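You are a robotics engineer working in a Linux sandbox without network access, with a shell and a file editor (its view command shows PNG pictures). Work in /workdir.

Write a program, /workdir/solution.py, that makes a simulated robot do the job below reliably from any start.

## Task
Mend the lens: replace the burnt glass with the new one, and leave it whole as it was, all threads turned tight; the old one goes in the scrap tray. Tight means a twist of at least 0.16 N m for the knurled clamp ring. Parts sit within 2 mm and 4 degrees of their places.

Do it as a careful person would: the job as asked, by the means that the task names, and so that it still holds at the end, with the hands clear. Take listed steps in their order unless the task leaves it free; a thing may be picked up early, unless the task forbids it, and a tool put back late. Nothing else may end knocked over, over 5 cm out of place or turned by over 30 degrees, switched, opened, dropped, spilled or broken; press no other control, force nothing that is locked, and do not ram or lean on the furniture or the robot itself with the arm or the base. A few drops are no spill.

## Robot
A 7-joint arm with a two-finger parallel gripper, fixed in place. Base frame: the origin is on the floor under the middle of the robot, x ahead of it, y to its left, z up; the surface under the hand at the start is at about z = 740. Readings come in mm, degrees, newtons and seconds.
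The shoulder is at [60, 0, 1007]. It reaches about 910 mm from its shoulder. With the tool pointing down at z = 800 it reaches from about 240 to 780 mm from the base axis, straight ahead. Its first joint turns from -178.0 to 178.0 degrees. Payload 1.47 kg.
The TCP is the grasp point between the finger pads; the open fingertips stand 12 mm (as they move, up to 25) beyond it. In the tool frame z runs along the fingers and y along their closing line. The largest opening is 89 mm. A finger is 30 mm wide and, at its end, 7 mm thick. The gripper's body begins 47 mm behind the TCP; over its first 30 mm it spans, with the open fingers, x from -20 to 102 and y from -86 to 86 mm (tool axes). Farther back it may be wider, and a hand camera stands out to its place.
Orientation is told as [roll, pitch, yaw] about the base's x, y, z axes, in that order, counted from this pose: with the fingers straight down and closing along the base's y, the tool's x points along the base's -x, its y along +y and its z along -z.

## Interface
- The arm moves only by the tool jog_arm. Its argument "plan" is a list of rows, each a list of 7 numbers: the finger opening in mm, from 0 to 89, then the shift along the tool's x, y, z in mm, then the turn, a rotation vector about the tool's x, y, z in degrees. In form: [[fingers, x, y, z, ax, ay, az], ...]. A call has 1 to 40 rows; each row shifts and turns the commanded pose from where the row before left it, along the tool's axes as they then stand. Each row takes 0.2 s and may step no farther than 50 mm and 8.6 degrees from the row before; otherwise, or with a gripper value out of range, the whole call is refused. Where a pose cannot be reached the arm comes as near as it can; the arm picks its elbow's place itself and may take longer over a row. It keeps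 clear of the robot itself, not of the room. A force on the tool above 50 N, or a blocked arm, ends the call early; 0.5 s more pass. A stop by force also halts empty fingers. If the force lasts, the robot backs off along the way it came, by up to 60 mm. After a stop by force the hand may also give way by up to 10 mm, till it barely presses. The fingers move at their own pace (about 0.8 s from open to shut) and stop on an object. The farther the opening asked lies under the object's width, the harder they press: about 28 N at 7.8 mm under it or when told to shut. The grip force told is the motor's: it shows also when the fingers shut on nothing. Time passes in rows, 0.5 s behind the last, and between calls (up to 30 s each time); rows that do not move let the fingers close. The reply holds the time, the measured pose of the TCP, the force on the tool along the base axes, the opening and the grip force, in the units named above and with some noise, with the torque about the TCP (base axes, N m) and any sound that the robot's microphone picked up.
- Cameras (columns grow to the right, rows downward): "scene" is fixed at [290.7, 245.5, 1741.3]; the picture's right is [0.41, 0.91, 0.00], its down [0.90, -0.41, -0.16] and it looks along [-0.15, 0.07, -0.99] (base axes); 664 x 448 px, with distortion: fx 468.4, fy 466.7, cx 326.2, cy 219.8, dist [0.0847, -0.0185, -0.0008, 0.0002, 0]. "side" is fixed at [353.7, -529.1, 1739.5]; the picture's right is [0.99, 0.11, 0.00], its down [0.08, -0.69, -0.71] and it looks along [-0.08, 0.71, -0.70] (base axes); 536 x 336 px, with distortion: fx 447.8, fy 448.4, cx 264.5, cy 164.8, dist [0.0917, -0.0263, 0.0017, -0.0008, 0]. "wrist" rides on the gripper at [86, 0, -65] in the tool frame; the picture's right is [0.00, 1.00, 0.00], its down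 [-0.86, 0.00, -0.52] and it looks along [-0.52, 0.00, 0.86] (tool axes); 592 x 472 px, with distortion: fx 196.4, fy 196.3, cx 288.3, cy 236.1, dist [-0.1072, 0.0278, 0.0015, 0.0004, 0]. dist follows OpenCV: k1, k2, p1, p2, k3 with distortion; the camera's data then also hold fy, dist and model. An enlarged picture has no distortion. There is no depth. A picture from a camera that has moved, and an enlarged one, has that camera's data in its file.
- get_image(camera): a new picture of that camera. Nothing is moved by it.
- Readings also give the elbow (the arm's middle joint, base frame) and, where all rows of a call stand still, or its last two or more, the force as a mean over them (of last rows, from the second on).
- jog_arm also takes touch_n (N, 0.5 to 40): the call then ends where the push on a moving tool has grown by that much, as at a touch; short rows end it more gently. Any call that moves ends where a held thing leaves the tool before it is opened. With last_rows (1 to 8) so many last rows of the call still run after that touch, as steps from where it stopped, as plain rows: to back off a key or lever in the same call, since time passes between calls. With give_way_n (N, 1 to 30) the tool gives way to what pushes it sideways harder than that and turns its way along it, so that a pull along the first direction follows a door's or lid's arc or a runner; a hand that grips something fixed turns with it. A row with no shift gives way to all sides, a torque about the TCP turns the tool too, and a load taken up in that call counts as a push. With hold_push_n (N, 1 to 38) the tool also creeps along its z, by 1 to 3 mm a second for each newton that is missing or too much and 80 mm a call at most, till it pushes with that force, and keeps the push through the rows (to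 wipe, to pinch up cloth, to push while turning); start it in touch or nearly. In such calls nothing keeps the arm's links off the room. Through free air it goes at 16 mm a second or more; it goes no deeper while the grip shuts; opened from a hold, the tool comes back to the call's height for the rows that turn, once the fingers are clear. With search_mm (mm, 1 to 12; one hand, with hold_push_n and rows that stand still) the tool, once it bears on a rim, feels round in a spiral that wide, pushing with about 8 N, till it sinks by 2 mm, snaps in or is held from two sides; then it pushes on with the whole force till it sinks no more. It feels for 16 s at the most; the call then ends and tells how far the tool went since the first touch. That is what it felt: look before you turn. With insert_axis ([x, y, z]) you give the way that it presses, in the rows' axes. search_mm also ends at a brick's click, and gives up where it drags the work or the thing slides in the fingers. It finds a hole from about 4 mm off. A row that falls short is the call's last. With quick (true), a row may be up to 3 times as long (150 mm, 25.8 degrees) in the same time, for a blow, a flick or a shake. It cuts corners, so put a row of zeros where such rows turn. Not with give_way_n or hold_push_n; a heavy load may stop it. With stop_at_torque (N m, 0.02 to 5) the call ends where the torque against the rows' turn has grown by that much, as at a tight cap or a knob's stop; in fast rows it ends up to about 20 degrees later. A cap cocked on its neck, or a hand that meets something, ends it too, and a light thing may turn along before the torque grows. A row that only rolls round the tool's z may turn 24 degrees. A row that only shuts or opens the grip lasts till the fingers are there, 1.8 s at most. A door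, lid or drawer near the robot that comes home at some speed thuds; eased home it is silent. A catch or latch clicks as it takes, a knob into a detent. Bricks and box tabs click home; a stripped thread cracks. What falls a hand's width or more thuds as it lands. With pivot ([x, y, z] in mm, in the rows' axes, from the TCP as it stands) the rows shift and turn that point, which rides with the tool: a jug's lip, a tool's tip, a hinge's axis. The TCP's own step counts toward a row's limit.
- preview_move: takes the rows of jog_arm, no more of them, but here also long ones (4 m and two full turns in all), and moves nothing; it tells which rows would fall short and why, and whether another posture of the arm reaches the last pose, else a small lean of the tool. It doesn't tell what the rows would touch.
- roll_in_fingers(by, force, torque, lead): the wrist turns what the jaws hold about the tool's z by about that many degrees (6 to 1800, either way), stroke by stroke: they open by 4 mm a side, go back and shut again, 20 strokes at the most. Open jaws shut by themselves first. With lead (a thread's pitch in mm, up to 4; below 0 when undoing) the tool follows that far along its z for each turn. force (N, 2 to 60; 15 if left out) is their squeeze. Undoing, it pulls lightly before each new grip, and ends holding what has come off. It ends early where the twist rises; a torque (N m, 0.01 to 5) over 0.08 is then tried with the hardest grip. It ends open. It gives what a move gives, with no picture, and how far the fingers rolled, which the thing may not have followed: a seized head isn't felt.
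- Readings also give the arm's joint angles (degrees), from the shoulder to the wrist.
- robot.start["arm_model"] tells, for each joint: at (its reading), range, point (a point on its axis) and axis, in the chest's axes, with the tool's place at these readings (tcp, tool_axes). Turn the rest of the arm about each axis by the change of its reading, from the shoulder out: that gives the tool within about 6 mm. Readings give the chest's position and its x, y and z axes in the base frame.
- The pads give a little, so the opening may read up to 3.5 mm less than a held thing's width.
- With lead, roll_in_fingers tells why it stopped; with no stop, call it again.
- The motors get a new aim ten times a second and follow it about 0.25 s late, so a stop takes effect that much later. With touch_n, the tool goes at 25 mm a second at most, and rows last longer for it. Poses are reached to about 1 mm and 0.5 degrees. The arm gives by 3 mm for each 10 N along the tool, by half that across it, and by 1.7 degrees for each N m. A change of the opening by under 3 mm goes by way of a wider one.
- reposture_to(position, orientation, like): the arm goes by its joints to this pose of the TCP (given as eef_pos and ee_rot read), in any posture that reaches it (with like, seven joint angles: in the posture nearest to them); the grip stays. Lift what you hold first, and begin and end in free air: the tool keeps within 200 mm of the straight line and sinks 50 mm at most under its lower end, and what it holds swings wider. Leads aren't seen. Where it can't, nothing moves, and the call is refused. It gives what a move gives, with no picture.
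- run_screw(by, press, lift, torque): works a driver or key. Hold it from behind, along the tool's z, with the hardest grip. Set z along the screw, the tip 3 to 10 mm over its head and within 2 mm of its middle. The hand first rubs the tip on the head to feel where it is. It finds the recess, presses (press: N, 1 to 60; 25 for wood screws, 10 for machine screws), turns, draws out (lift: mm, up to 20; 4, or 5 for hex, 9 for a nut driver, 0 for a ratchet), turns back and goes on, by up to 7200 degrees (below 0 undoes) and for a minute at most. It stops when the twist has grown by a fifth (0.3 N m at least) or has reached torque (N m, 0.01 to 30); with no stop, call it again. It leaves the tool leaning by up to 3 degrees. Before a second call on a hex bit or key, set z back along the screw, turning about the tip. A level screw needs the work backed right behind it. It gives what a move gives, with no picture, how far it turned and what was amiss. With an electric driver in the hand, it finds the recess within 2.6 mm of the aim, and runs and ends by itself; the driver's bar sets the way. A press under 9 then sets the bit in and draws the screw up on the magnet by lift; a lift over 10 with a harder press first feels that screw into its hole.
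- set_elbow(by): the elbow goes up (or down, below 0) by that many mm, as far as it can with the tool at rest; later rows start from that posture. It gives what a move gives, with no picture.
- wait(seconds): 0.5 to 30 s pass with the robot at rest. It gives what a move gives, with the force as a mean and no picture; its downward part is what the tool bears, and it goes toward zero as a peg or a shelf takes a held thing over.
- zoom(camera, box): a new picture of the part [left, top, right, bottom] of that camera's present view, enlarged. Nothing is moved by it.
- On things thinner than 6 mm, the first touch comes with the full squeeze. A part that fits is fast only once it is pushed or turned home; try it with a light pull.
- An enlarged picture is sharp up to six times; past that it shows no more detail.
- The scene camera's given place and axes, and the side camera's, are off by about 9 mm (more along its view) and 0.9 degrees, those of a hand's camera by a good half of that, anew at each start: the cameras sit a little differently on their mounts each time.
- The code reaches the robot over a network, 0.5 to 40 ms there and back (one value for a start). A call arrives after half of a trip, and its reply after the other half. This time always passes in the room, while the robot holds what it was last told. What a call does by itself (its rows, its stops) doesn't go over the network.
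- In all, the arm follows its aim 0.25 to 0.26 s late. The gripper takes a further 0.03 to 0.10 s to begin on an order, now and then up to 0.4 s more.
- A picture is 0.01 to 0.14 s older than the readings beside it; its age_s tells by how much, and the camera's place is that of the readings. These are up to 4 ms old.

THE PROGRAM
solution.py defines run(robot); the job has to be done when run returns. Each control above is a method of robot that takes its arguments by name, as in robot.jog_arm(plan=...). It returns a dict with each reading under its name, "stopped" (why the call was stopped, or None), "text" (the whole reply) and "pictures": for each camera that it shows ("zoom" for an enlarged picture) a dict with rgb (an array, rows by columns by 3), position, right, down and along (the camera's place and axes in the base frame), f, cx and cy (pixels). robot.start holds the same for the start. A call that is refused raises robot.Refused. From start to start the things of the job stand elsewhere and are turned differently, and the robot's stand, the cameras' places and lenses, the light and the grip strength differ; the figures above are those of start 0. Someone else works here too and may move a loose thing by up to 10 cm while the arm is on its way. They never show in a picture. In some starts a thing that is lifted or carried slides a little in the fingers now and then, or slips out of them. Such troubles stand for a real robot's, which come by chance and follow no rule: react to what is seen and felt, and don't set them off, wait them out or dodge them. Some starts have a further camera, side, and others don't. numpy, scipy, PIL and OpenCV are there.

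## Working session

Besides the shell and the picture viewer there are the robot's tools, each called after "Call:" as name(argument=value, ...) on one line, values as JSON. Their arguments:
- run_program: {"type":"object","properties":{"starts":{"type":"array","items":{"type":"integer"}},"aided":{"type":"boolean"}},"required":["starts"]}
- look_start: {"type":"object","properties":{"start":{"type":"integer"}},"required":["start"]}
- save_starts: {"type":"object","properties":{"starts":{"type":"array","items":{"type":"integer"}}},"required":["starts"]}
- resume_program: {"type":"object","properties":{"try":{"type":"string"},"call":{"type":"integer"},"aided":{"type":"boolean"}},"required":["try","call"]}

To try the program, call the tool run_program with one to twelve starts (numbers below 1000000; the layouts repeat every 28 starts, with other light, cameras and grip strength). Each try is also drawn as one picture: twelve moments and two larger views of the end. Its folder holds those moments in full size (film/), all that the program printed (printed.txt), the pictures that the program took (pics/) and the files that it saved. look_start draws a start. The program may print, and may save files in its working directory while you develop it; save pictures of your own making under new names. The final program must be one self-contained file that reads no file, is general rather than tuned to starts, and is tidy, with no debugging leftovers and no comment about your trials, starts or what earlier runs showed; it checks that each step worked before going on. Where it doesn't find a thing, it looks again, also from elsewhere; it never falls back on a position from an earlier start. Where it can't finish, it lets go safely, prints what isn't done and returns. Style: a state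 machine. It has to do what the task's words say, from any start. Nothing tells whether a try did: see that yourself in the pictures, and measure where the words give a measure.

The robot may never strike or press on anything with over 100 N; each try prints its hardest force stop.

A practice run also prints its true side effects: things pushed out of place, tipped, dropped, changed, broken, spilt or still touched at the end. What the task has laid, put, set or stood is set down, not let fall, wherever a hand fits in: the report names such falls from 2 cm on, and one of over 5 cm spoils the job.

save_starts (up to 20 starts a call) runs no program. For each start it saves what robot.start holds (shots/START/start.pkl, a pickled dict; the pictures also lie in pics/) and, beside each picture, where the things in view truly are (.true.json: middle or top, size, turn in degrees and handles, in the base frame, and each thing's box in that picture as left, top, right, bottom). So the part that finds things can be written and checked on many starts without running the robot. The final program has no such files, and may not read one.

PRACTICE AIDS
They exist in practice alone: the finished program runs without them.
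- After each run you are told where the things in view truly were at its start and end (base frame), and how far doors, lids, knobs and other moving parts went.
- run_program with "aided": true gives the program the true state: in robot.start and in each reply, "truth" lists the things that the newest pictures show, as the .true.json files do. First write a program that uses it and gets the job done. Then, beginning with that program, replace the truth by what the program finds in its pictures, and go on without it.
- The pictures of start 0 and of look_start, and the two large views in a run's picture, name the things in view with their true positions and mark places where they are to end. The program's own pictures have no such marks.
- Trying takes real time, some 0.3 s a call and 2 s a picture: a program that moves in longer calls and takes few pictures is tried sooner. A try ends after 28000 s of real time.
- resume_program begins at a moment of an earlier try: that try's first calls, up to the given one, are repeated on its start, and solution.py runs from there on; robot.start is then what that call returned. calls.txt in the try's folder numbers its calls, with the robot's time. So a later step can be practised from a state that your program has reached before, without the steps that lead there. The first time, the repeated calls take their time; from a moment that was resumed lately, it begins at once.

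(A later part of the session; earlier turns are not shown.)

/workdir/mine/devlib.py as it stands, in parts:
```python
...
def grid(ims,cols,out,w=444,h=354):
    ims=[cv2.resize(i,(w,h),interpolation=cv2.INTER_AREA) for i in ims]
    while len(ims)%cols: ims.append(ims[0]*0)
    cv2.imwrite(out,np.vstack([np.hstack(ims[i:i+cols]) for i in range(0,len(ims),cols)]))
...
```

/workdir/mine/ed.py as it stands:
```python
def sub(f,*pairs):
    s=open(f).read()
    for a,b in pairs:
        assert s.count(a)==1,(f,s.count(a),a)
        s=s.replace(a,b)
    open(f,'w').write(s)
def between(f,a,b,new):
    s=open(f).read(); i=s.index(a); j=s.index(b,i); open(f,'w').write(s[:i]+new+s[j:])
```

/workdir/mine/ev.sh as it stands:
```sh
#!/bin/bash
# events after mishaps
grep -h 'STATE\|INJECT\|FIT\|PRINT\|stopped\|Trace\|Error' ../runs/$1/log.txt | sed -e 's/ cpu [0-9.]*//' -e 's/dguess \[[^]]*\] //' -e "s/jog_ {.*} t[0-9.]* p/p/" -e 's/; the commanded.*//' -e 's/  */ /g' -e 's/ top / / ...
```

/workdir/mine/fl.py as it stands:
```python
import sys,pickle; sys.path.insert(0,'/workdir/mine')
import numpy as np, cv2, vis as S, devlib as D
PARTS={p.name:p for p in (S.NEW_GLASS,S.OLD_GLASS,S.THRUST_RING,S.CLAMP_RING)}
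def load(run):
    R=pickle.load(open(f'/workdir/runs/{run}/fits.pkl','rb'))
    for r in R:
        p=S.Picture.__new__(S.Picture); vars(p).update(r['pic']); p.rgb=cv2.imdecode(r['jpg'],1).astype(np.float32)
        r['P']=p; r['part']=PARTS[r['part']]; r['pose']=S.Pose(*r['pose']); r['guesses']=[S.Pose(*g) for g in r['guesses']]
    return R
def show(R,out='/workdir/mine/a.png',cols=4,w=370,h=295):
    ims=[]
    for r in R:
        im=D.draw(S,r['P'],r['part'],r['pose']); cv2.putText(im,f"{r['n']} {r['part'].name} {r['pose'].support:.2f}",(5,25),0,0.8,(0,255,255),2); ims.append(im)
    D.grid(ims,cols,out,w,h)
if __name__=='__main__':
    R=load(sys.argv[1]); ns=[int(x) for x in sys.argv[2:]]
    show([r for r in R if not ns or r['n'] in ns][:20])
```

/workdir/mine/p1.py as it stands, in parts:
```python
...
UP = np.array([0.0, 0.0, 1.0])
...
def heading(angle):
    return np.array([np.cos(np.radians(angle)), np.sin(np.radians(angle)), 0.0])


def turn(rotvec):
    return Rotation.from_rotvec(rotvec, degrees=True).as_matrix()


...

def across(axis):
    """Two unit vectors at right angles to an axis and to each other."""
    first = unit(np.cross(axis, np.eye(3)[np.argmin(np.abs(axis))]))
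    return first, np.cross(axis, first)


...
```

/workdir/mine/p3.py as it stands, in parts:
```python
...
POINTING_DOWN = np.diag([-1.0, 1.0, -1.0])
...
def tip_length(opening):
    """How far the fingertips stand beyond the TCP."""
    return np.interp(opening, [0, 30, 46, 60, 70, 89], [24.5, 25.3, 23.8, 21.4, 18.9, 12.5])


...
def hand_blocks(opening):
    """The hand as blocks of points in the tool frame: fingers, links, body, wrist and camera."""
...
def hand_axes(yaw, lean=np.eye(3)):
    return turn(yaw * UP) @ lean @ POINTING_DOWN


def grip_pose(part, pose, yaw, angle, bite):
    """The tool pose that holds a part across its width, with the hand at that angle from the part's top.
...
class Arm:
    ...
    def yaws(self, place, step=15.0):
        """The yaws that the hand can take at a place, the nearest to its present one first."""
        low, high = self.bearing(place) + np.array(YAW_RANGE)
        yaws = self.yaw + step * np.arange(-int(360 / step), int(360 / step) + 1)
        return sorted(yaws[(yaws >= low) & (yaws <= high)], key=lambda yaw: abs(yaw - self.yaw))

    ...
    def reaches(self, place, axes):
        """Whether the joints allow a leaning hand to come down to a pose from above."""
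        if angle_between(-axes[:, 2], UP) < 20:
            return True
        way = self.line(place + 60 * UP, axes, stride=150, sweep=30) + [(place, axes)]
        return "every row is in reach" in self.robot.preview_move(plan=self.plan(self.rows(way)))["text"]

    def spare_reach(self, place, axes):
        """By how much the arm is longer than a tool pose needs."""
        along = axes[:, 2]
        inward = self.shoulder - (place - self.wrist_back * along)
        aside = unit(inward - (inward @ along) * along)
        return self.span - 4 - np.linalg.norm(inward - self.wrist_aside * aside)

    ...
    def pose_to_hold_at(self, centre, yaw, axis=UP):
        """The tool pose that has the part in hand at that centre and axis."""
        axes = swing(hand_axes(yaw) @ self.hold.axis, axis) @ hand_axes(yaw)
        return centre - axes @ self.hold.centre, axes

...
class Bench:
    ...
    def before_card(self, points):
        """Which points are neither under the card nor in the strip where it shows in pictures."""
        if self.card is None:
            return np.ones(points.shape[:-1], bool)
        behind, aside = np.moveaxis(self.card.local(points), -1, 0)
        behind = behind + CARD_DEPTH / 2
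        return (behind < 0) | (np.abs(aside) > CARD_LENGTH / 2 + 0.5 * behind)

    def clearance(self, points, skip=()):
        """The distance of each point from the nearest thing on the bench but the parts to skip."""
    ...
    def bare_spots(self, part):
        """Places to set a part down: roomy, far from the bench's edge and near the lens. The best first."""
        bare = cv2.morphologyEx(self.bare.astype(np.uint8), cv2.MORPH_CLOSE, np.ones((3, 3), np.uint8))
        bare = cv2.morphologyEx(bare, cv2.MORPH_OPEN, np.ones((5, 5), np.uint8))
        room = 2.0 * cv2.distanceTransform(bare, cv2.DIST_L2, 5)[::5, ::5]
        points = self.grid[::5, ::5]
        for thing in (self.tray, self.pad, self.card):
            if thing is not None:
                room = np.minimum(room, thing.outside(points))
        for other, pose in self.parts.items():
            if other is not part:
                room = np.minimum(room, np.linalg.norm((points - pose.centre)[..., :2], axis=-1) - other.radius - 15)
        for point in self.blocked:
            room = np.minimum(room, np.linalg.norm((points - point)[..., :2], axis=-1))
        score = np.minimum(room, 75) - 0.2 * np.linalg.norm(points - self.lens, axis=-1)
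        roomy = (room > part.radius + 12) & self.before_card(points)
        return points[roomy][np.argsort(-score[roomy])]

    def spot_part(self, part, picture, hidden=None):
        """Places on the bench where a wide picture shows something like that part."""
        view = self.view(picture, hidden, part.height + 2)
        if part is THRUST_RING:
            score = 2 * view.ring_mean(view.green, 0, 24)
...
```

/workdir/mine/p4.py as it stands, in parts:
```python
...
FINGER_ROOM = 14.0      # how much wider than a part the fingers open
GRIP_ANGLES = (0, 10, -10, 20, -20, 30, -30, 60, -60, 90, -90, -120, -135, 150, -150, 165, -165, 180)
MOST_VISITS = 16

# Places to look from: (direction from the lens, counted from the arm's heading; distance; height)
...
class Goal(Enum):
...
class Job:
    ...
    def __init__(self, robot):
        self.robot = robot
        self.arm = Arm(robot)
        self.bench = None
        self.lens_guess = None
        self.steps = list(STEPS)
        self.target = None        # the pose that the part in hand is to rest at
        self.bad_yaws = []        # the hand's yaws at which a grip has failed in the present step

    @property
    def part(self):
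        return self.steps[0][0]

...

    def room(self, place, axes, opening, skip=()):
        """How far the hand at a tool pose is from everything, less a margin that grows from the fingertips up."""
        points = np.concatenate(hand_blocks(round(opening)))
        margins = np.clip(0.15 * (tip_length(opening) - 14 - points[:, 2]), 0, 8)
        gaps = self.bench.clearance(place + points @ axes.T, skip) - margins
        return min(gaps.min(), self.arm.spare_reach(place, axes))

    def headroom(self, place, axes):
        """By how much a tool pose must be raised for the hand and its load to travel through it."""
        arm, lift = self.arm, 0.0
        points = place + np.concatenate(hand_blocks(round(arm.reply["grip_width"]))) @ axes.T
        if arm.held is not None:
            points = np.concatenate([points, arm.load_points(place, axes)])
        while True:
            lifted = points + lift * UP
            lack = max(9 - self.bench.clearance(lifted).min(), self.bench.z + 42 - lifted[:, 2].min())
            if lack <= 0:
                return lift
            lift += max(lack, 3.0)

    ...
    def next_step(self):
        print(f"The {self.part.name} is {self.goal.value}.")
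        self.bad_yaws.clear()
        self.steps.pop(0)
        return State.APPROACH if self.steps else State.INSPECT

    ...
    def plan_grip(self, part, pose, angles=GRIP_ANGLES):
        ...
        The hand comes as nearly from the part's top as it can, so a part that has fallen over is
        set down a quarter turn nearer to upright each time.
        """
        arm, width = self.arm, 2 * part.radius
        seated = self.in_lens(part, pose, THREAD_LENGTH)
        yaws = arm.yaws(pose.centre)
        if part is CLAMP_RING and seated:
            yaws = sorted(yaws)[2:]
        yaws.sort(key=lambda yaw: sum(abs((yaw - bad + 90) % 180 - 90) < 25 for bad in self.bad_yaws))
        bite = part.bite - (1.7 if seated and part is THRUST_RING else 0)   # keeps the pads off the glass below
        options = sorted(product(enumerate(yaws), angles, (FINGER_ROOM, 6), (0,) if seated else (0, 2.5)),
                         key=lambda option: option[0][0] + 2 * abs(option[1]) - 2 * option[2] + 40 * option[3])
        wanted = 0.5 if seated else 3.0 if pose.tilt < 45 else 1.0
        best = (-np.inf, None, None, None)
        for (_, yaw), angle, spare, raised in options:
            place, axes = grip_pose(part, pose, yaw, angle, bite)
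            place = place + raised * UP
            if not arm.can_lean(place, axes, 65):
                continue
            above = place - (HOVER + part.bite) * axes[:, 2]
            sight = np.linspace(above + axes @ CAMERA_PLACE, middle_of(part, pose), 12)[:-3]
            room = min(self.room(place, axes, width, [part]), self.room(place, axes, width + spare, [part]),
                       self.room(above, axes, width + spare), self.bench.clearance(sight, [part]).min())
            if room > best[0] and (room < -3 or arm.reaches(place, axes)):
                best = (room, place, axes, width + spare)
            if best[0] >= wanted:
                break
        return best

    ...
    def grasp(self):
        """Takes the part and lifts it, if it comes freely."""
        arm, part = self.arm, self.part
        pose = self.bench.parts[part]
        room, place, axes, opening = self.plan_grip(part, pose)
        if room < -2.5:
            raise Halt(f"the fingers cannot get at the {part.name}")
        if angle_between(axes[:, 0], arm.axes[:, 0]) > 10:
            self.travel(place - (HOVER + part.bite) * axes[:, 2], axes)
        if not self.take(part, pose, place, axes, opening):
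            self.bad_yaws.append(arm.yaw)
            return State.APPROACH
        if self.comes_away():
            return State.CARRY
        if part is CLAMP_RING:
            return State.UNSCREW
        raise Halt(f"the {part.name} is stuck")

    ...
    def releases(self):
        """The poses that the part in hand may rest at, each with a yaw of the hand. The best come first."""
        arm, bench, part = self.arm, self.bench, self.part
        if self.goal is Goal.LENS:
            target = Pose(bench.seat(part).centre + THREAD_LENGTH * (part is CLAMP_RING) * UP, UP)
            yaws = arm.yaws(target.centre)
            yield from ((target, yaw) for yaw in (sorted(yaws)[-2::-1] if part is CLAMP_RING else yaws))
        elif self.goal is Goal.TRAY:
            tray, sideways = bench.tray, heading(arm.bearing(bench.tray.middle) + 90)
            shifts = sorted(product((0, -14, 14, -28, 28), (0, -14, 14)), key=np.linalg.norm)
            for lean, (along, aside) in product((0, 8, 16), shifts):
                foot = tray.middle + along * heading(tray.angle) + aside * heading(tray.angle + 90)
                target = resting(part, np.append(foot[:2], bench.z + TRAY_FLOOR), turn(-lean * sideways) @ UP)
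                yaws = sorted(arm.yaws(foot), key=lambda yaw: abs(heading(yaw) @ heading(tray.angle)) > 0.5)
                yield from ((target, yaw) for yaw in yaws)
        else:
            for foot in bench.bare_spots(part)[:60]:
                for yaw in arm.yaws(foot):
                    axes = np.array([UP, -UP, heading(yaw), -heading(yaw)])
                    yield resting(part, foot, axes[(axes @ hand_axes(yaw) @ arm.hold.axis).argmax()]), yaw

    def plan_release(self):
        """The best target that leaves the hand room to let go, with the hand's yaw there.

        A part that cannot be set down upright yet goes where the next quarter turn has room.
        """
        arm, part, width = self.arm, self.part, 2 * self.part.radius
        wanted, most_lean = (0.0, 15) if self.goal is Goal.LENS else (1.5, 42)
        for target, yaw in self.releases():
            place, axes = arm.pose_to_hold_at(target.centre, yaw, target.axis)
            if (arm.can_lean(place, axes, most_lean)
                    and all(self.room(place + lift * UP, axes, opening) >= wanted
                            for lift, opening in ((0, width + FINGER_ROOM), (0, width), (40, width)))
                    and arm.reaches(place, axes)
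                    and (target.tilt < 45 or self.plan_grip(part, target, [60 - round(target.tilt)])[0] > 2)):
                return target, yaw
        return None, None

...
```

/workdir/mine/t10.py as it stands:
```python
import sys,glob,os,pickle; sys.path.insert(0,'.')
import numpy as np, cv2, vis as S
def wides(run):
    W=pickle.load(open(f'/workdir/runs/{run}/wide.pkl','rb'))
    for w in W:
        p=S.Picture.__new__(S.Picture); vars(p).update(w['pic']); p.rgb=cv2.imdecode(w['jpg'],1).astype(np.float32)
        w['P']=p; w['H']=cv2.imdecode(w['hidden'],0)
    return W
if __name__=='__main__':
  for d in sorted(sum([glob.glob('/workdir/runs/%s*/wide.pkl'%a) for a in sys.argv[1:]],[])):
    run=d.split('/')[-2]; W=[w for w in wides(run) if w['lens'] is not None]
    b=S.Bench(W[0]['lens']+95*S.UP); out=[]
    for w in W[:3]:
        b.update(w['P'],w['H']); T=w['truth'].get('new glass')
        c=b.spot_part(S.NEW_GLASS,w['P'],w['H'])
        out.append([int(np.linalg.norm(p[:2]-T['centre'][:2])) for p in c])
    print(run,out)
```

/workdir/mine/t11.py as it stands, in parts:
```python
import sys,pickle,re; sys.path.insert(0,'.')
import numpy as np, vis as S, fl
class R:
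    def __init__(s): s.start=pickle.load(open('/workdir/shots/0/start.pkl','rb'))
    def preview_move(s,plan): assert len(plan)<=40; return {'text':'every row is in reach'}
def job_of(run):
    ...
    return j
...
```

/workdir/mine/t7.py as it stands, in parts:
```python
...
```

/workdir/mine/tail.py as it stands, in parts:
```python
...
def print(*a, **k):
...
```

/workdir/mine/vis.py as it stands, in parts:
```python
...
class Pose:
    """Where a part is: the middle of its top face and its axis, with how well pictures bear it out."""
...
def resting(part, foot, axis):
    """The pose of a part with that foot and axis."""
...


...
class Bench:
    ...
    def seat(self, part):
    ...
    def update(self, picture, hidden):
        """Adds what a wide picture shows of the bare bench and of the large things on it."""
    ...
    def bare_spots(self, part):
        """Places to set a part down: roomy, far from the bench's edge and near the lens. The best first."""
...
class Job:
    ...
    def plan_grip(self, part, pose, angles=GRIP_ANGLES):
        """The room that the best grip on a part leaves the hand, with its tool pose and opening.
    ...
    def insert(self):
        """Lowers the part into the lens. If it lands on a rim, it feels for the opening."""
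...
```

Call:
run_program(starts=[29,30,34,39], aided=true)

```text
start 29: the program ran to its end; ended at 744 s after 427 calls; force stops 0; side effects: none; picture: runs/021_start29/film.png
truly, at the start (base frame, mm): new glass middle [98.0, 655.0, 752.0], turned 87.0 degrees; green thrust ring middle [223.0, 477.0, 824.0], turned -45.0 degrees; knurled clamp ring middle [223.0, 477.0, 819.0], turned -45.0 degrees; burnt glass middle [223.0, 477.0, 814.0], turned -45.0 degrees; lens scrap top [273.0, 272.0, 744.0], turned -48.0 degrees
truly, at the end (base frame, mm): new glass middle [223.0, 477.0, 814.0], turned 48.0 degrees; green thrust ring middle [223.0, 477.0, 824.0], turned -69.0 degrees; knurled clamp ring middle [223.0, 477.0, 819.0], turned 151.0 degrees; burnt glass middle [287.0, 254.0, 751.0], turned -167.0 degrees; lens scrap top [273.0, 272.0, 744.0], turned -48.0 degrees; scrap tray middle [273.0, 272.0, 752.0], turned -48.0 degrees; lens leaflet middle [353.0, 608.0, 873.0], turned -45.0 degrees; rubber pad middle [88.0, 583.0, 744.0], turned -45.0 degrees
The clamp ring is set aside.
The thrust ring slipped out of the fingers.
The thrust ring is set aside.
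The burnt glass slipped out of the fingers.
The burnt glass is laid in the scrap tray.
The new glass slipped out of the fingers.
The new glass is fitted to the lens.
The thrust ring slipped out of the fingers.
The thrust ring is set aside.
The new glass is fitted to the lens.
The thrust ring is fitted to the lens.
The clamp ring slipped out of the fingers.
The clamp ring is set aside.
The thrust ring is fitted to the lens.
The clamp ring is fitted to the lens.
The lens is mended.

start 30: the program ran to its end; ended at 265 s after 127 calls; force stops 0; side effects: none; picture: runs/021_start30/film.png
truly, at the start (base frame, mm): new glass middle [259.0, 463.0, 747.0], turned 38.0 degrees; green thrust ring middle [293.0, 548.0, 824.0], turned -45.0 degrees; knurled clamp ring middle [293.0, 548.0, 819.0], turned -45.0 degrees; burnt glass middle [293.0, 548.0, 814.0], turned -45.0 degrees; lens scrap top [375.0, 388.0, 744.0], turned -20.0 degrees; red plug middle [-330.0, 699.0, 747.0], turned 135.0 degrees; rubber pad middle [159.0, 654.0, 744.0], turned -45.0 degrees
truly, at the end (base frame, mm): new glass middle [259.0, 463.0, 747.0], turned 38.0 degrees; green thrust ring middle [224.0, 586.0, 753.0], turned -11.0 degrees; knurled clamp ring middle [112.0, 547.0, 756.0], turned 141.0 degrees; burnt glass middle [293.0, 548.0, 814.0], turned -45.0 degrees; lens scrap top [375.0, 388.0, 744.0], turned -20.0 degrees; rubber pad middle [159.0, 654.0, 744.0], turned -45.0 degrees; lens leaflet middle [445.0, 651.0, 873.0], turned -46.0 degrees; scrap tray middle [375.0, 388.0, 752.0], turned -20.0 degrees
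The clamp ring is set aside.
The thrust ring slipped out of the fingers.
Stopped: there is no room to set the thrust ring down.
Not done: the thrust ring is not set aside.
Not done: the burnt glass is not laid in the scrap tray.
Not done: the new glass is not fitted to the lens.
Not done: the thrust ring is not fitted to the lens.
Not done: the clamp ring is not fitted to the lens.

start 34: the program ran to its end; ended at 474 s after 258 calls; force stops 0; side effects: none; picture: runs/021_start34/film.png
truly, at the start (base frame, mm): new glass middle [509.0, 410.0, 747.0], turned 71.0 degrees; green thrust ring middle [435.0, 548.0, 824.0], turned -45.0 degrees; knurled clamp ring middle [435.0, 548.0, 819.0], turned -45.0 degrees; burnt glass middle [435.0, 548.0, 814.0], turned -45.0 degrees; lens scrap top [671.0, 399.0, 744.0], turned -60.0 degrees
truly, at the end (base frame, mm): new glass middle [509.0, 410.0, 747.0], turned 71.0 degrees; green thrust ring middle [535.0, 539.0, 747.0], turned 114.0 degrees; knurled clamp ring middle [355.0, 458.0, 756.0], turned 145.0 degrees; burnt glass middle [434.0, 548.0, 814.0], turned -45.0 degrees; lens scrap top [671.0, 399.0, 744.0], turned -60.0 degrees; scrap tray middle [671.0, 399.0, 752.0], turned -60.0 degrees; lens leaflet middle [532.0, 705.0, 873.0], turned -42.0 degrees; rubber pad middle [301.0, 654.0, 744.0], turned -45.0 degrees
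The clamp ring is set aside.
The thrust ring slipped out of the fingers.
Stopped: too many tries in state APPROACH.
Not done: the thrust ring is not set aside.
Not done: the burnt glass is not laid in the scrap tray.
Not done: the new glass is not fitted to the lens.
Not done: the thrust ring is not fitted to the lens.
Not done: the clamp ring is not fitted to the lens.

start 39: the program ran to its end; ended at 377 s after 187 calls; force stops 0; side effects: none; picture: runs/021_start39/film.png
truly, at the start (base frame, mm): new glass middle [152.0, 444.0, 747.0], turned 64.0 degrees; green thrust ring middle [258.0, 513.0, 824.0], turned -45.0 degrees; knurled clamp ring middle [258.0, 513.0, 819.0], turned -45.0 degrees; burnt glass middle [258.0, 513.0, 814.0], turned -45.0 degrees; lens scrap top [404.0, 368.0, 744.0], turned -38.0 degrees; rubber pad middle [124.0, 619.0, 744.0], turned -45.0 degrees
truly, at the end (base frame, mm): new glass middle [258.0, 513.0, 814.0], turned -85.0 degrees; green thrust ring middle [315.0, 558.0, 757.0], turned 118.0 degrees; knurled clamp ring middle [236.0, 373.0, 756.0], turned 141.0 degrees; burnt glass middle [373.0, 371.0, 751.0], turned 40.0 degrees; lens scrap top [403.0, 368.0, 744.0], turned -38.0 degrees; lens leaflet middle [372.0, 660.0, 873.0], turned -43.0 degrees; rubber pad middle [123.0, 619.0, 744.0], turned -45.0 degrees; scrap tray middle [403.0, 368.0, 752.0], turned -38.0 degrees
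The clamp ring is set aside.
The thrust ring slipped out of the fingers.
The thrust ring is set aside.
The burnt glass slipped out of the fingers.
The burnt glass is laid in the scrap tray.
The new glass slipped out of the fingers.
The new glass is fitted to the lens.
The thrust ring slipped out of the fingers.
Stopped: the fingers cannot get at the thrust ring.
Not done: the thrust ring is not set aside.
Not done: the new glass is not fitted to the lens.
Not done: the thrust ring is not fitted to the lens.
Not done: the clamp ring is not fitted to the lens.
```

```bash
cd /workdir/mine && python3 sm.py 021 | cut -c1-500; for s in 30 34 39; do echo == $s; ./ev.sh 021_start$s | tac | awk '{print} /INJECT/{exit}' | tac | grep -v 'like False\|sup 0.[0-4]\|Not done' | head -14; done; python3 - <<'EOF'
import fl
from t7 import wrong
out=[]
for s in (30,34,39):
    R=[r for r in fl.load('021_start%d'%s) if r['pose'].support>.6]; out.append(R[-1])
fl.show(out,cols=3,w=592,h=472)
EOF
```

```text
021_start29 [I] [U] approach grasp SLIP search approach approach grasp SLIP search approach approach grasp SLIP search approach approach grasp SLIP search [A] approach [L] approach grasp SLIP search [A] [A] [A] approach [S] inspect | off 0.6 0.5 | Mz 0.28 | F 4.6 | odd -17.0,11.1,-57° -11.2,7.2,-50° -5.1,4.5,-29° 
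021_start30 [I] approach grasp unscrew carry set_down carry set_down check approach grasp SLIP search approach grasp carry carry | off | Mz None | F 4.0 | odd -0.3,7.3,1° 
021_start34 [I] [U] approach grasp SLIP search approach grasp approach grasp approach grasp approach approach grasp approach grasp approach grasp approach grasp approach grasp approach grasp approach grasp approach grasp approach grasp approach grasp approach grasp | off | Mz None | F 5.1 | odd 
021_start39 [I] [U] approach grasp SLIP search approach approach grasp SLIP search approach approach grasp SLIP search [L] approach grasp SLIP search approach grasp | off 0.7 | Mz None | F 3.6 | odd 
== 30
 INJECT thrust ring [266. 560. 848.] 21
PRINT The thrust ring slipped out of the fingers.
STATE search thrust ring ASIDE
 FIT thrust ring [223.84 585.6 754.38] tilt 15.1 sup 0.68 like True err [-0.7 0.3 -5.9] ttilt 164
 FIT thrust ring [225.9 583.57 745. ] tilt 164.4 sup 0.87 like True err [-1.5 1. -0.8] ttilt 164
STATE approach thrust ring ASIDE
 FIT thrust ring [227.14 582.67 746.03] tilt 164.5 sup 0.87 like True err [-0.3 0.1 0.3] ttilt 164
STATE grasp thrust ring ASIDE
STATE carry thrust ring ASIDE
STATE carry thrust ring ASIDE
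 124 p[212.5, 590.4, 771.9] r[18.5, 55.6, -169.4] F[-0.3, 0.2, -0.3] Mz0.0 w45.4 g27.5 j7 95.2 stopped in row 26: the force on the
PRINT Stopped: there is no room to set the thrust ring down.
== 34
 INJECT thrust ring [451. 552. 851.] 24
PRINT The thrust ring slipped out of the fingers.
STATE search thrust ring ASIDE
 FIT thrust ring [531.44 543.49 771.21] tilt 10.5 sup 0.59 like True err [-1.4 -2.7 7.8] ttilt 157
 FIT thrust ring [536.32 549.31 747.75] tilt 157.8 sup 0.67 like True err [ 0.7 -0. -1.3] ttilt 157
 FIT thrust ring [533.86 545.79 757.49] tilt 25.5 sup 0.57 like True err [ 1.7 1.4 -5.3] ttilt 157
 FIT thrust ring [536.34 549.31 747.69] tilt 157.8 sup 0.67 like True err [ 0.7 -0. -1.4] ttilt 157
STATE approach thrust ring ASIDE
 FIT thrust ring [536.39 549.56 748.77] tilt 157.0 sup 0.79 like True err [ 0.7 0.1 -0.3] ttilt 157
STATE grasp thrust ring ASIDE
 115 p[532.3, 531.6, 780.4] r[21.9, 45.1, -67.3] F[0.2, -0.7, 1.9] Mz0.03 w51.4 g0.1 j7 -137.0 stopped in row 4: the force on the 
STATE approach thrust ring ASIDE
 FIT thrust ring [536.47 548.87 748.61] tilt 157.2 sup 0.81 like True err [-0.2 0.5 -0.5] ttilt 157
STATE grasp thrust ring ASIDE
== 39
 INJECT thrust ring [272. 528. 850.] 25
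PRINT The thrust ring slipped out of the fingers.
STATE search thrust ring ASIDE
 FIT thrust ring [311.2 561.49 764.5 ] tilt 33.9 sup 0.85 like True err [-0.7 0.7 1.3] ttilt 34
STATE approach thrust ring ASIDE
 FIT thrust ring [311.3 561.11 763.93] tilt 33.9 sup 0.87 like True err [-0.6 0.3 0.7] ttilt 34
STATE grasp thrust ring ASIDE
PRINT Stopped: the fingers cannot get at the thrust ring.
```

View /workdir/mine/a.png

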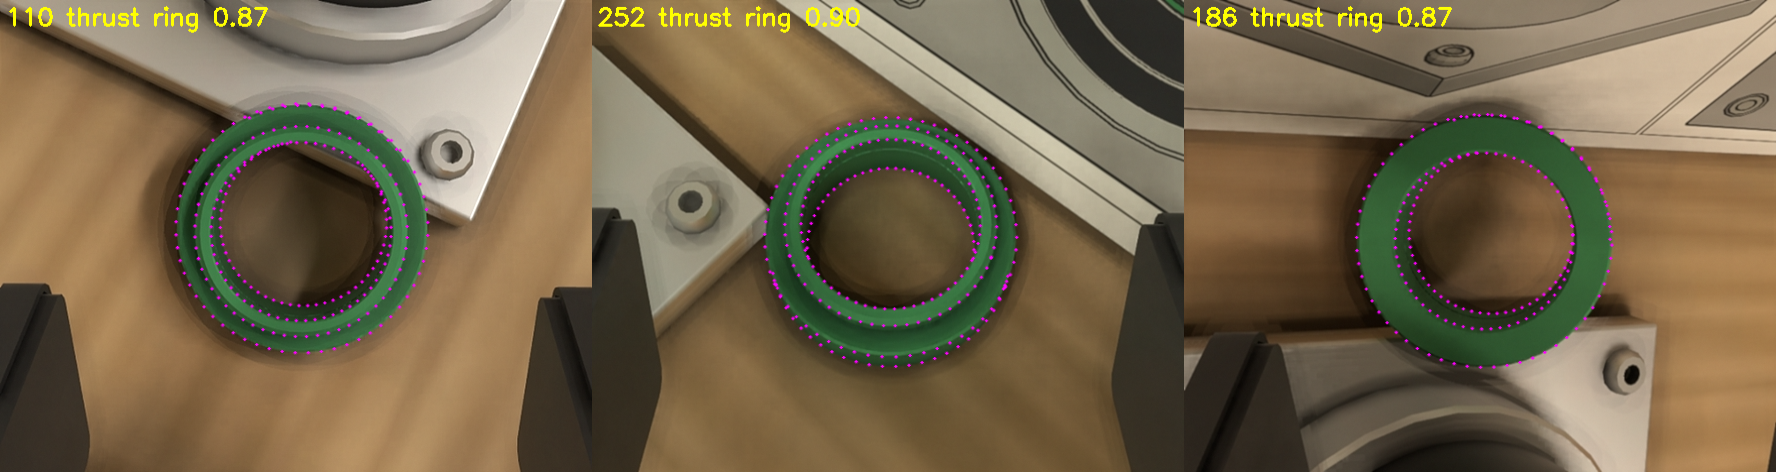

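```bash
cd /workdir/mine && cat > /tmp/v6.py <<'EOF'
import sys; sys.path.insert(0,'/workdir/mine')
from t11 import *
from t10 import wides
import cv2, devlib as D
j=job_of('021_start30'); b=j.bench
for w in wides('021_start30')[1:]: b.update(w['P'],w['H'])
b.parts={S.OLD_GLASS:b.seat(S.OLD_GLASS),S.NEW_GLASS:S.Pose(np.array([259,463,755.]),S.UP),S.CLAMP_RING:S.Pose(np.array([112,547,772.]),S.UP)}
sp=b.bare_spots(S.THRUST_RING); print(len(sp),sp[:10,:2].round().tolist())
im=(b.bare*200).astype(np.uint8); im=cv2.cvtColor(im,cv2.COLOR_GRAY2BGR)
for p in sp[:60]: cv2.circle(im,tuple(map(int,(p-b.grid[0,0])[:2]/2)),2,(0,0,255),-1)
D.grid([im]+[w['P'].rgb[...,::-1].astype(np.uint8) for w in wides('021_start30')[-2:]],3,'/workdir/mine/a.png',520,470)
for run in ('021_start34','021_start39'):
    j=job_of(run); j.bench.parts={S.NEW_GLASS:j.bench.seat(S.NEW_GLASS)}
    pose=[r for r in fl.load(run) if r['pose'].support>.6][-1]['pose']; j.bench.parts[S.THRUST_RING]=pose
    print(run,pose.centre.round(),pose.axis.round(2),[(a,round(float(r[0]),1)) for a in range(-170,181,10) if (r:=j.plan_grip(S.THRUST_RING,pose,[a]))[0]>-7])
EOF
python3 /tmp/v6.py; grep -v 'prev\|zoom' ../runs/021_start34/log.txt | awk '/INJECT/{f=1} f' | grep 'stopped\|TRUTH' | cut -c1-190 | head -20; grep -c prev ../runs/021_start30/log.txt; grep -v 'prev\|zoom' ../runs/021_start30/log.txt | tail -22 | cut -c1-190 | head -16
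```

```text
1145 [[193.0, 508.0], [173.0, 478.0], [173.0, 468.0], [183.0, 498.0], [193.0, 518.0], [133.0, 788.0], [113.0, 778.0], [183.0, 488.0], [93.0, 758.0], [103.0, 768.0]]
021_start34 [535. 539. 740.] [ 0.01  0.01 -1.  ] [(-160, -6.8), (-150, -4.6), (-140, -3.8), (-130, -2.1), (-120, -1.9), (150, -4.6), (160, -6.8)]
021_start39 [311. 561. 764.] [-0.41  0.38  0.83] []
      TRUTH green thrust ring [454.0, 550.0, 845.0] -> [534.0, 547.0, 756.0] tilt 157 yaw 120.0
  115 jog_ {'touch_n': 4.0, 'rows': 4, 'g': 52.0, 'd': [0.1, 0.8, 13.2, 0.1, -0.3, 0.2]} t246.3 p[532.3, 531.6, 780.4] r[21.9, 45.1, -67.3] F[0.2, -0.7, 1.9] Mz0.03 w51.4 g0.1 j7 -137.0 stop
  129 jog_ {'touch_n': 4.0, 'rows': 4, 'g': 52.0, 'd': [0.0, 0.1, 13.2, -0.0, -0.1, 0.0]} t260.2 p[531.4, 531.7, 779.9] r[23.5, 43.2, -62.7] F[0.4, -0.3, -0.2] Mz-0.01 w51.1 g0.0 j7 -137.1 s
      TRUTH green thrust ring [535.0, 546.0, 756.0] -> [535.0, 548.0, 754.0] tilt 162 yaw 121.0
      TRUTH lens leaflet [531.0, 703.0, 873.0] -> [532.0, 705.0, 873.0] tilt 0 yaw -42.0
      TRUTH green thrust ring [535.0, 548.0, 754.0] -> [535.0, 539.0, 747.0] tilt 180 yaw 114.0
  166 jog_ {'touch_n': 4.0, 'rows': 4, 'g': 60.0, 'd': [-1.3, 0.3, 12.7, -0.2, -0.2, -0.1]} t321.5 p[533.0, 526.9, 773.6] r[-0.1, 59.9, -92.4] F[-0.8, 0.4, 2.3] Mz-0.02 w59.4 g0.0 j7 -134.5 
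  175 jog_ {'touch_n': 4.0, 'rows': 4, 'g': 60.0, 'd': [-0.1, 0.1, 13.4, -0.0, 0.2, 0.2]} t336.7 p[534.2, 521.8, 773.7] r[0.2, 59.8, -92.1] F[-0.4, 0.8, 0.1] Mz0.03 w59.4 g0.0 j7 -135.0 stop
  184 jog_ {'touch_n': 4.0, 'rows': 4, 'g': 60.0, 'd': [-1.9, -0.1, 14.4, 0.0, 0.2, 0.2]} t350.7 p[534.3, 523.9, 773.5] r[-0.3, 60.4, -92.6] F[-0.4, -0.8, 1.6] Mz0.01 w59.4 g0.7 j7 -135.3 st
  193 jog_ {'touch_n': 4.0, 'rows': 4, 'g': 60.0, 'd': [0.1, -1.7, 12.7, 0.0, 0.2, 0.1]} t367.0 p[535.4, 522.6, 773.3] r[-0.6, 60.2, -92.9] F[-0.6, -0.6, 1.8] Mz0.02 w59.4 g0.7 j7 -135.0 sto
  202 jog_ {'touch_n': 4.0, 'rows': 4, 'g': 60.0, 'd': [0.4, -0.3, 13.4, -0.1, -0.3, -0.1]} t382.4 p[534.7, 521.4, 773.5] r[-0.2, 60.1, -92.6] F[-0.4, -0.2, 0.7] Mz0.01 w59.4 g0.1 j7 -135.3 
  211 jog_ {'touch_n': 4.0, 'rows': 4, 'g': 60.0, 'd': [0.6, 0.1, 12.4, 0.1, 0.3, 0.2]} t396.3 p[534.4, 523.9, 773.5] r[-0.2, 60.0, -92.6] F[-0.6, -0.1, 0.0] Mz-0.03 w59.4 g0.3 j7 -135.0 sto
  220 jog_ {'touch_n': 4.0, 'rows': 4, 'g': 60.0, 'd': [1.1, 0.6, 12.7, 0.1, -0.0, 0.0]} t412.8 p[533.4, 523.1, 773.5] r[-0.1, 60.1, -92.5] F[0.4, 0.0, 1.8] Mz-0.04 w59.4 g0.1 j7 -135.4 stop
  229 jog_ {'touch_n': 4.0, 'rows': 4, 'g': 60.0, 'd': [-0.9, 0.7, 13.8, -0.0, -0.0, 0.0]} t427.9 p[533.6, 525.4, 773.5] r[-0.2, 60.1, -92.6] F[0.6, 1.3, 2.5] Mz-0.03 w59.4 g0.4 j7 -135.1 st
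  238 jog_ {'touch_n': 4.0, 'rows': 3, 'g': 60.0, 'd': [-0.8, -0.9, 11.9, -0.1, -0.0, 0.2]} t441.9 p[534.0, 523.1, 773.6] r[-0.1, 60.1, -92.5] F[-0.5, 0.4, 0.8] Mz0.02 w59.4 g0.2 j7 -135.3 s
  247 jog_ {'touch_n': 4.0, 'rows': 4, 'g': 60.0, 'd': [0.1, -0.7, 13.6, -0.0, -0.1, -0.0]} t456.7 p[534.6, 521.3, 773.7] r[-0.2, 60.1, -93.1] F[-0.1, 0.8, 0.8] Mz-0.02 w59.4 g0.2 j7 -135.7 
  256 jog_ {'touch_n': 4.0, 'rows': 4, 'g': 60.0, 'd': [0.4, -0.0, 14.3, 0.0, 0.3, 0.2]} t470.6 p[534.2, 523.9, 773.5] r[-0.2, 60.2, -93.0] F[-0.5, -0.9, 1.3] Mz0.06 w59.4 g0.2 j7 -135.6 sto
5
  118 jog_ {'rows': 4, 'g': 0.0, 'd': [0.0, 0.0, 0.0, 0.0, 0.0, 0.0]} t243.8 p[214.0, 588.2, 772.2] r[18.5, 55.6, -169.4] F[-0.13, 0.17, -0.32] Mz0.01 w45.4 g27.3 j7 94.8 
  119 jog_ {'touch_n': 7.0, 'rows': 9, 'g': 0.0, 'd': [6.6, 1.4, -4.3, 0.0, 0.0, 0.0]} t246.1 p[213.4, 588.1, 779.2] r[18.5, 55.6, -169.4] F[0.2, -0.4, 0.2] Mz-0.03 w45.4 g27.6 j7 94.5 
      TRUTH green thrust ring [226.0, 584.0, 753.0] -> [225.0, 584.0, 761.0] tilt 164 yaw -10.0
STATE carry thrust ring ASIDE cpu 24
  120 jog_ {'rows': 5, 'g': 0.0, 'd': [29.0, 6.3, -18.8, 0.0, -0.0, 0.0]} t247.7 p[214.1, 587.3, 813.0] r[18.5, 55.6, -169.4] F[-0.13, 0.08, 0.07] Mz0.04 w45.4 g27.5 j7 92.7 
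      TRUTH green thrust ring [225.0, 584.0, 761.0] -> [226.0, 583.0, 794.0] tilt 164 yaw -10.0
  121 get_image {'camera': 'wrist'}
STATE carry thrust ring ASIDE cpu 26
  122 jog_ {'rows': 4, 'g': 0.0, 'd': [2.5, 0.5, -1.6, 0.0, -0.0, 0.0]} t251.8 p[213.6, 588.1, 816.9] r[18.6, 55.6, -169.4] F[-0.03, -0.19, 0.0] Mz0.01 w45.4 g27.5 j7 92.4 
      TRUTH green thrust ring [226.0, 583.0, 794.0] -> [225.0, 584.0, 798.0] tilt 164 yaw -10.0
  123 get_image {'camera': 'wrist'}
  124 jog_ {'touch_n': 3.0, 'rows': 26, 'g': 0.0, 'd': [-41.9, -9.1, 27.2, 0.0, 0.0, 0.0]} t260.0 p[212.5, 590.4, 771.9] r[18.5, 55.6, -169.4] F[-0.3, 0.2, -0.3] Mz0.0 w45.4 g27.5 j7 95.2 st
      TRUTH green thrust ring [225.0, 584.0, 798.0] -> [224.0, 586.0, 753.0] tilt 165 yaw -10.0
  125 jog_ {'rows': 2, 'g': 60.0, 'd': [0.0, 0.0, 0.0, 0.0, 0.0, 0.0]} t261.1 p[212.4, 590.4, 771.9] r[18.5, 55.6, -169.4] F[-0.16, 0.12, 0.07] Mz0.03 w59.8 g0.1 j7 95.2 
  126 jog_ {'rows': 6, 'g': 60.0, 'd': [-0.0, -0.0, -38.0, 0.0, -0.0, 0.0]} t262.9 p[181.4, 597.2, 793.8] r[18.5, 55.6, -169.4] F[0.2, 0.7, -0.1] Mz0.04 w59.8 g0.0 j7 95.3 
  127 jog_ {'rows': 7, 'g': 60.0, 'd': [49.5, 10.8, -32.1, 0.0, -0.0, 0.0]} t264.8 p[181.4, 595.4, 851.9] r[18.5, 55.6, -169.4] F[0.7, 0.5, -0.6] Mz-0.01 w59.8 g0.1 j7 92.4 
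```

View /workdir/mine/a.png

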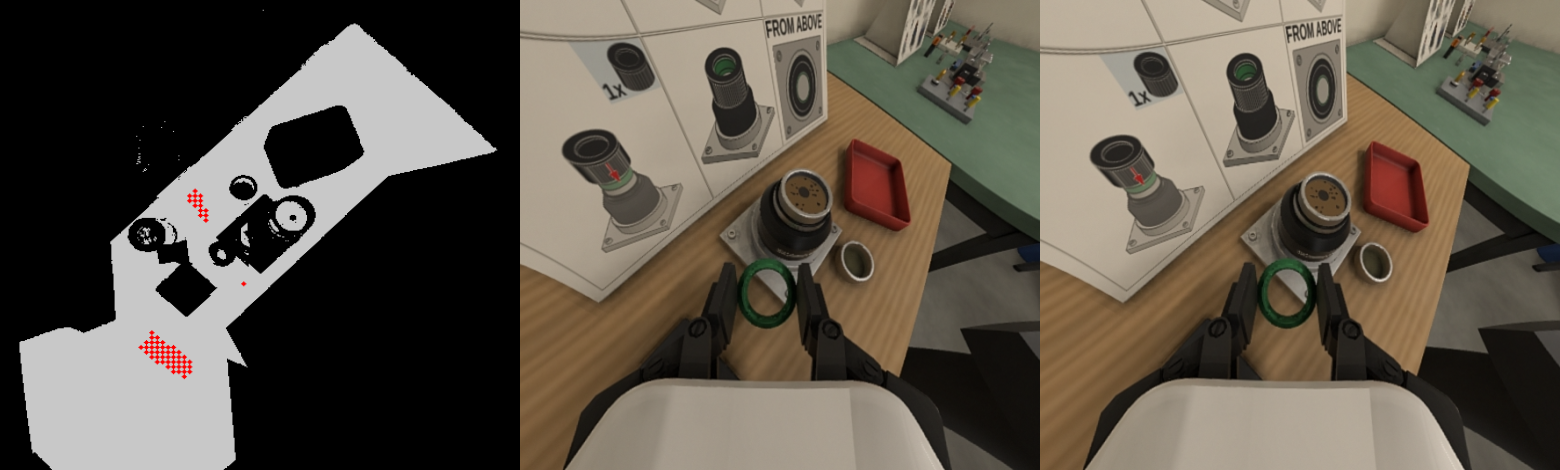

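```bash
cd /workdir/mine && cat > /tmp/e9.py <<'EOF'
import sys; sys.path.insert(0,'/workdir/mine')
from ed import *
between('p4.py','    def room(self','    def headroom','''    def room(self, place, axes, opening, skip=()):
        """How far the hand at a tool pose is from everything, less a margin that grows from the fingertips up.

        From 0 down to -1 it only lacks that margin; below that it touches.
        """
        points = np.concatenate(hand_blocks(round(opening)))
        margins = np.clip(0.15 * (tip_length(opening) - 14 - points[:, 2]), 0.1, 8)
        gaps = self.bench.clearance(place + points @ axes.T, skip)
        rooms = np.where(gaps > 0, np.maximum(gaps - margins, np.minimum(gaps / margins - 1, 0)), gaps - 1)
        return min(rooms.min(), self.arm.spare_reach(place, axes))

''')
sub('p4.py',
("GRIP_ANGLES = (0, 10, -10, 20, -20, 30, -30, 60, -60, 90, -90, -120, -135, 150, -150, 165, -165, 180)",
 "GRIP_ANGLES = (0, 180, *(side * angle for angle in (10, 20, 30, 45, 60, 75, 90, 120, 135, 150, 165) for side in (1, -1)))"),
("        self.bad_yaws = []        # the hand's yaws at which a grip has failed in the present step\n",
 "        self.bad_grips = []       # the tool axes with which a grip has failed in the present step\n"),
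("        self.bad_yaws.clear()\n","        self.bad_grips.clear()\n"),
("            self.bad_yaws.append(arm.yaw)\n","            self.bad_grips.append(axes)\n"),
("        yaws.sort(key=lambda yaw: sum(abs((yaw - bad + 90) % 180 - 90) < 25 for bad in self.bad_yaws))\n",""),
("""        options = sorted(product(enumerate(yaws), angles, (FINGER_ROOM, 6), (0,) if seated else (0, 2.5)),
                         key=lambda option: option[0][0] + 2 * abs(option[1]) - 2 * option[2] + 40 * option[3])
""","""        options = sorted(product(enumerate(yaws), angles, (FINGER_ROOM, 6), (0,) if seated else (0, 2.5)),
                         key=lambda option: option[0][0] + 2 * abs(option[1]) - 2 * option[2] + 40 * option[3])
"""),
("""            if room > best[0] and (room < -3 or arm.reaches(place, axes)):
""","""            failures = sum(abs(axes[:, 1] @ bad[:, 1]) > 0.93 and axes[:, 2] @ bad[:, 2] > 0.97 for bad in self.bad_grips)
            room = min(room, wanted) - 0.8 * failures
            if room > best[0] and (room < LEAST_ROOM or arm.reaches(place, axes)):
"""),
("        if room < -2.5:\n","        if room < LEAST_ROOM:\n"),
("MOST_VISITS = 16\n","LEAST_ROOM = -3.0       # a grip with less room than this is not even tried\nMOST_VISITS = 16\n"),
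("""            for foot in bench.bare_spots(part)[:60]:
                for yaw in arm.yaws(foot):
                    axes = np.array([UP, -UP, heading(yaw), -heading(yaw)])
                    yield resting(part, foot, axes[(axes @ hand_axes(yaw) @ arm.hold.axis).argmax()]), yaw
""","""            feet = [foot for foot in bench.bare_spots(part) if arm.spare_reach(foot + 70 * UP, POINTING_DOWN) > 0]
            for tilt, foot in product((0, 90, -90, 180), feet[:50]):
                for yaw in arm.yaws(foot):
                    axis = turn(tilt * heading(yaw + 90)) @ UP
                    if -36 < angle_about(hand_axes(yaw) @ arm.hold.axis, axis, heading(yaw + 90)) < 64:
                        yield resting(part, foot, axis), yaw
"""),
("(0.0, 15) if self.goal is Goal.LENS else (1.5, 42)","(0.0, 15) if self.goal is Goal.LENS else (1.5, 65)"),
("""                    and (target.tilt < 45 or self.plan_grip(part, target, [60 - round(target.tilt)])[0] > 2)):""",
 """                    and (target.tilt < 45 or self.plan_grip(part, target, [60 - round(target.tilt)])[0] >= 1)):"""))
sub('p1.py',("def across(axis):",'''def angle_about(a, b, axis):
    """The turn about an axis from one vector to another, both at right angles to it."""
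    return np.degrees(np.arctan2(np.cross(a, b) @ axis, a @ b))


def across(axis):'''))
sub('p3.py',("""        roomy = (room > part.radius + 12) & self.before_card(points)
        return points[roomy][np.argsort(-score[roomy])]
""","""        roomy = (room > part.radius + 12) & self.before_card(points)
        spots = []
        for point in points[roomy][np.argsort(-score[roomy])]:
            if all(np.linalg.norm(point - spot) > 19 for spot in spots):
                spots.append(point)
        return spots
"""))
EOF
python3 /tmp/e9.py && ./build.sh && cat > /tmp/v7.py <<'EOF'
import sys,time; sys.path.insert(0,'/workdir/mine')
from t11 import *
from t10 import wides
j=job_of('021_start30'); b=j.bench
for w in wides('021_start30')[1:]: b.update(w['P'],w['H'])
b.parts={S.OLD_GLASS:b.seat(S.OLD_GLASS),S.NEW_GLASS:S.Pose(np.array([259,463,755.]),S.UP),S.CLAMP_RING:S.Pose(np.array([112,547,772.]),S.UP)}
j.steps.pop(0); j.arm.held=S.THRUST_RING
for a in (0,30,-30,45,-45,60,-60,75,-75,90,-90,120,-120,135,-135,150,-150,165,180):
    pose=S.Pose(np.zeros(3),S.UP); p,ax=S.grip_pose(S.THRUST_RING,pose,0,a,8)
    j.arm.hold=S.Pose(ax.T@(pose.centre-p),ax.T@pose.axis); t=time.time()
    T,yaw=j.plan_release()
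    if T is None: print(a,None,round(time.time()-t,1)); continue
    p,ax=j.arm.pose_to_hold_at(T.centre,yaw,T.axis)
    print(a,T.centre.round(),round(T.tilt),'cam up by',round(np.degrees(np.arcsin(ax[2,0]))),round(time.time()-t,1))
for run in ('021_start34','021_start39'):
    j=job_of(run); j.bench.parts={S.NEW_GLASS:j.bench.seat(S.NEW_GLASS)}
    pose=[r for r in fl.load(run) if r['pose'].support>.6][-1]['pose']; j.bench.parts[S.THRUST_RING]=pose
    print(run,pose.centre.round(),pose.axis.round(2),[(a,round(float(r[0]),1)) for a in S.GRIP_ANGLES if (r:=j.plan_grip(S.THRUST_RING,pose,[a]))[0]>-12])
EOF
python3 /tmp/v7.py
```

```text
1522 vis.py
0 [193. 508. 755.] 0 cam up by 0 0.6
30 [193. 508. 755.] 0 cam up by 30 0.5
-30 [193. 508. 755.] 0 cam up by -30 0.5
45 None 3.3
-45 [197. 502. 763.] 90 cam up by 45 0.7
60 [167. 474. 763.] 90 cam up by -30 3.9
-60 [195. 501. 763.] 90 cam up by 30 0.7
75 [167. 474. 763.] 90 cam up by -15 3.6
-75 [193. 501. 763.] 90 cam up by 15 1.4
90 [167. 474. 763.] 90 cam up by 0 3.8
-90 [191. 501. 763.] 90 cam up by 0 1.7
120 [167. 474. 763.] 90 cam up by 30 2.8
-120 [173. 451. 763.] 90 cam up by -30 1.9
135 [180. 454. 763.] 90 cam up by 45 2.3
-135 None 3.9
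150 [470. 225. 763.] 90 cam up by 60 12.0
-150 [193. 508. 740.] 180 cam up by 30 1.3
165 [193. 508. 740.] 180 cam up by -15 1.3
180 [193. 508. 740.] 180 cam up by 0 1.2
021_start34 [535. 539. 740.] [ 0.01  0.01 -1.  ] [(180, -7.6), (-120, -2.9), (135, -10.9), (-135, -4.1), (150, -5.6), (-150, -2.6), (165, -8.6), (-165, -8.6)]
021_start39 [311. 561. 764.] [-0.41  0.38  0.83] [(-10, -9.0), (20, -11.5), (-20, -8.7), (30, -4.4)]
```

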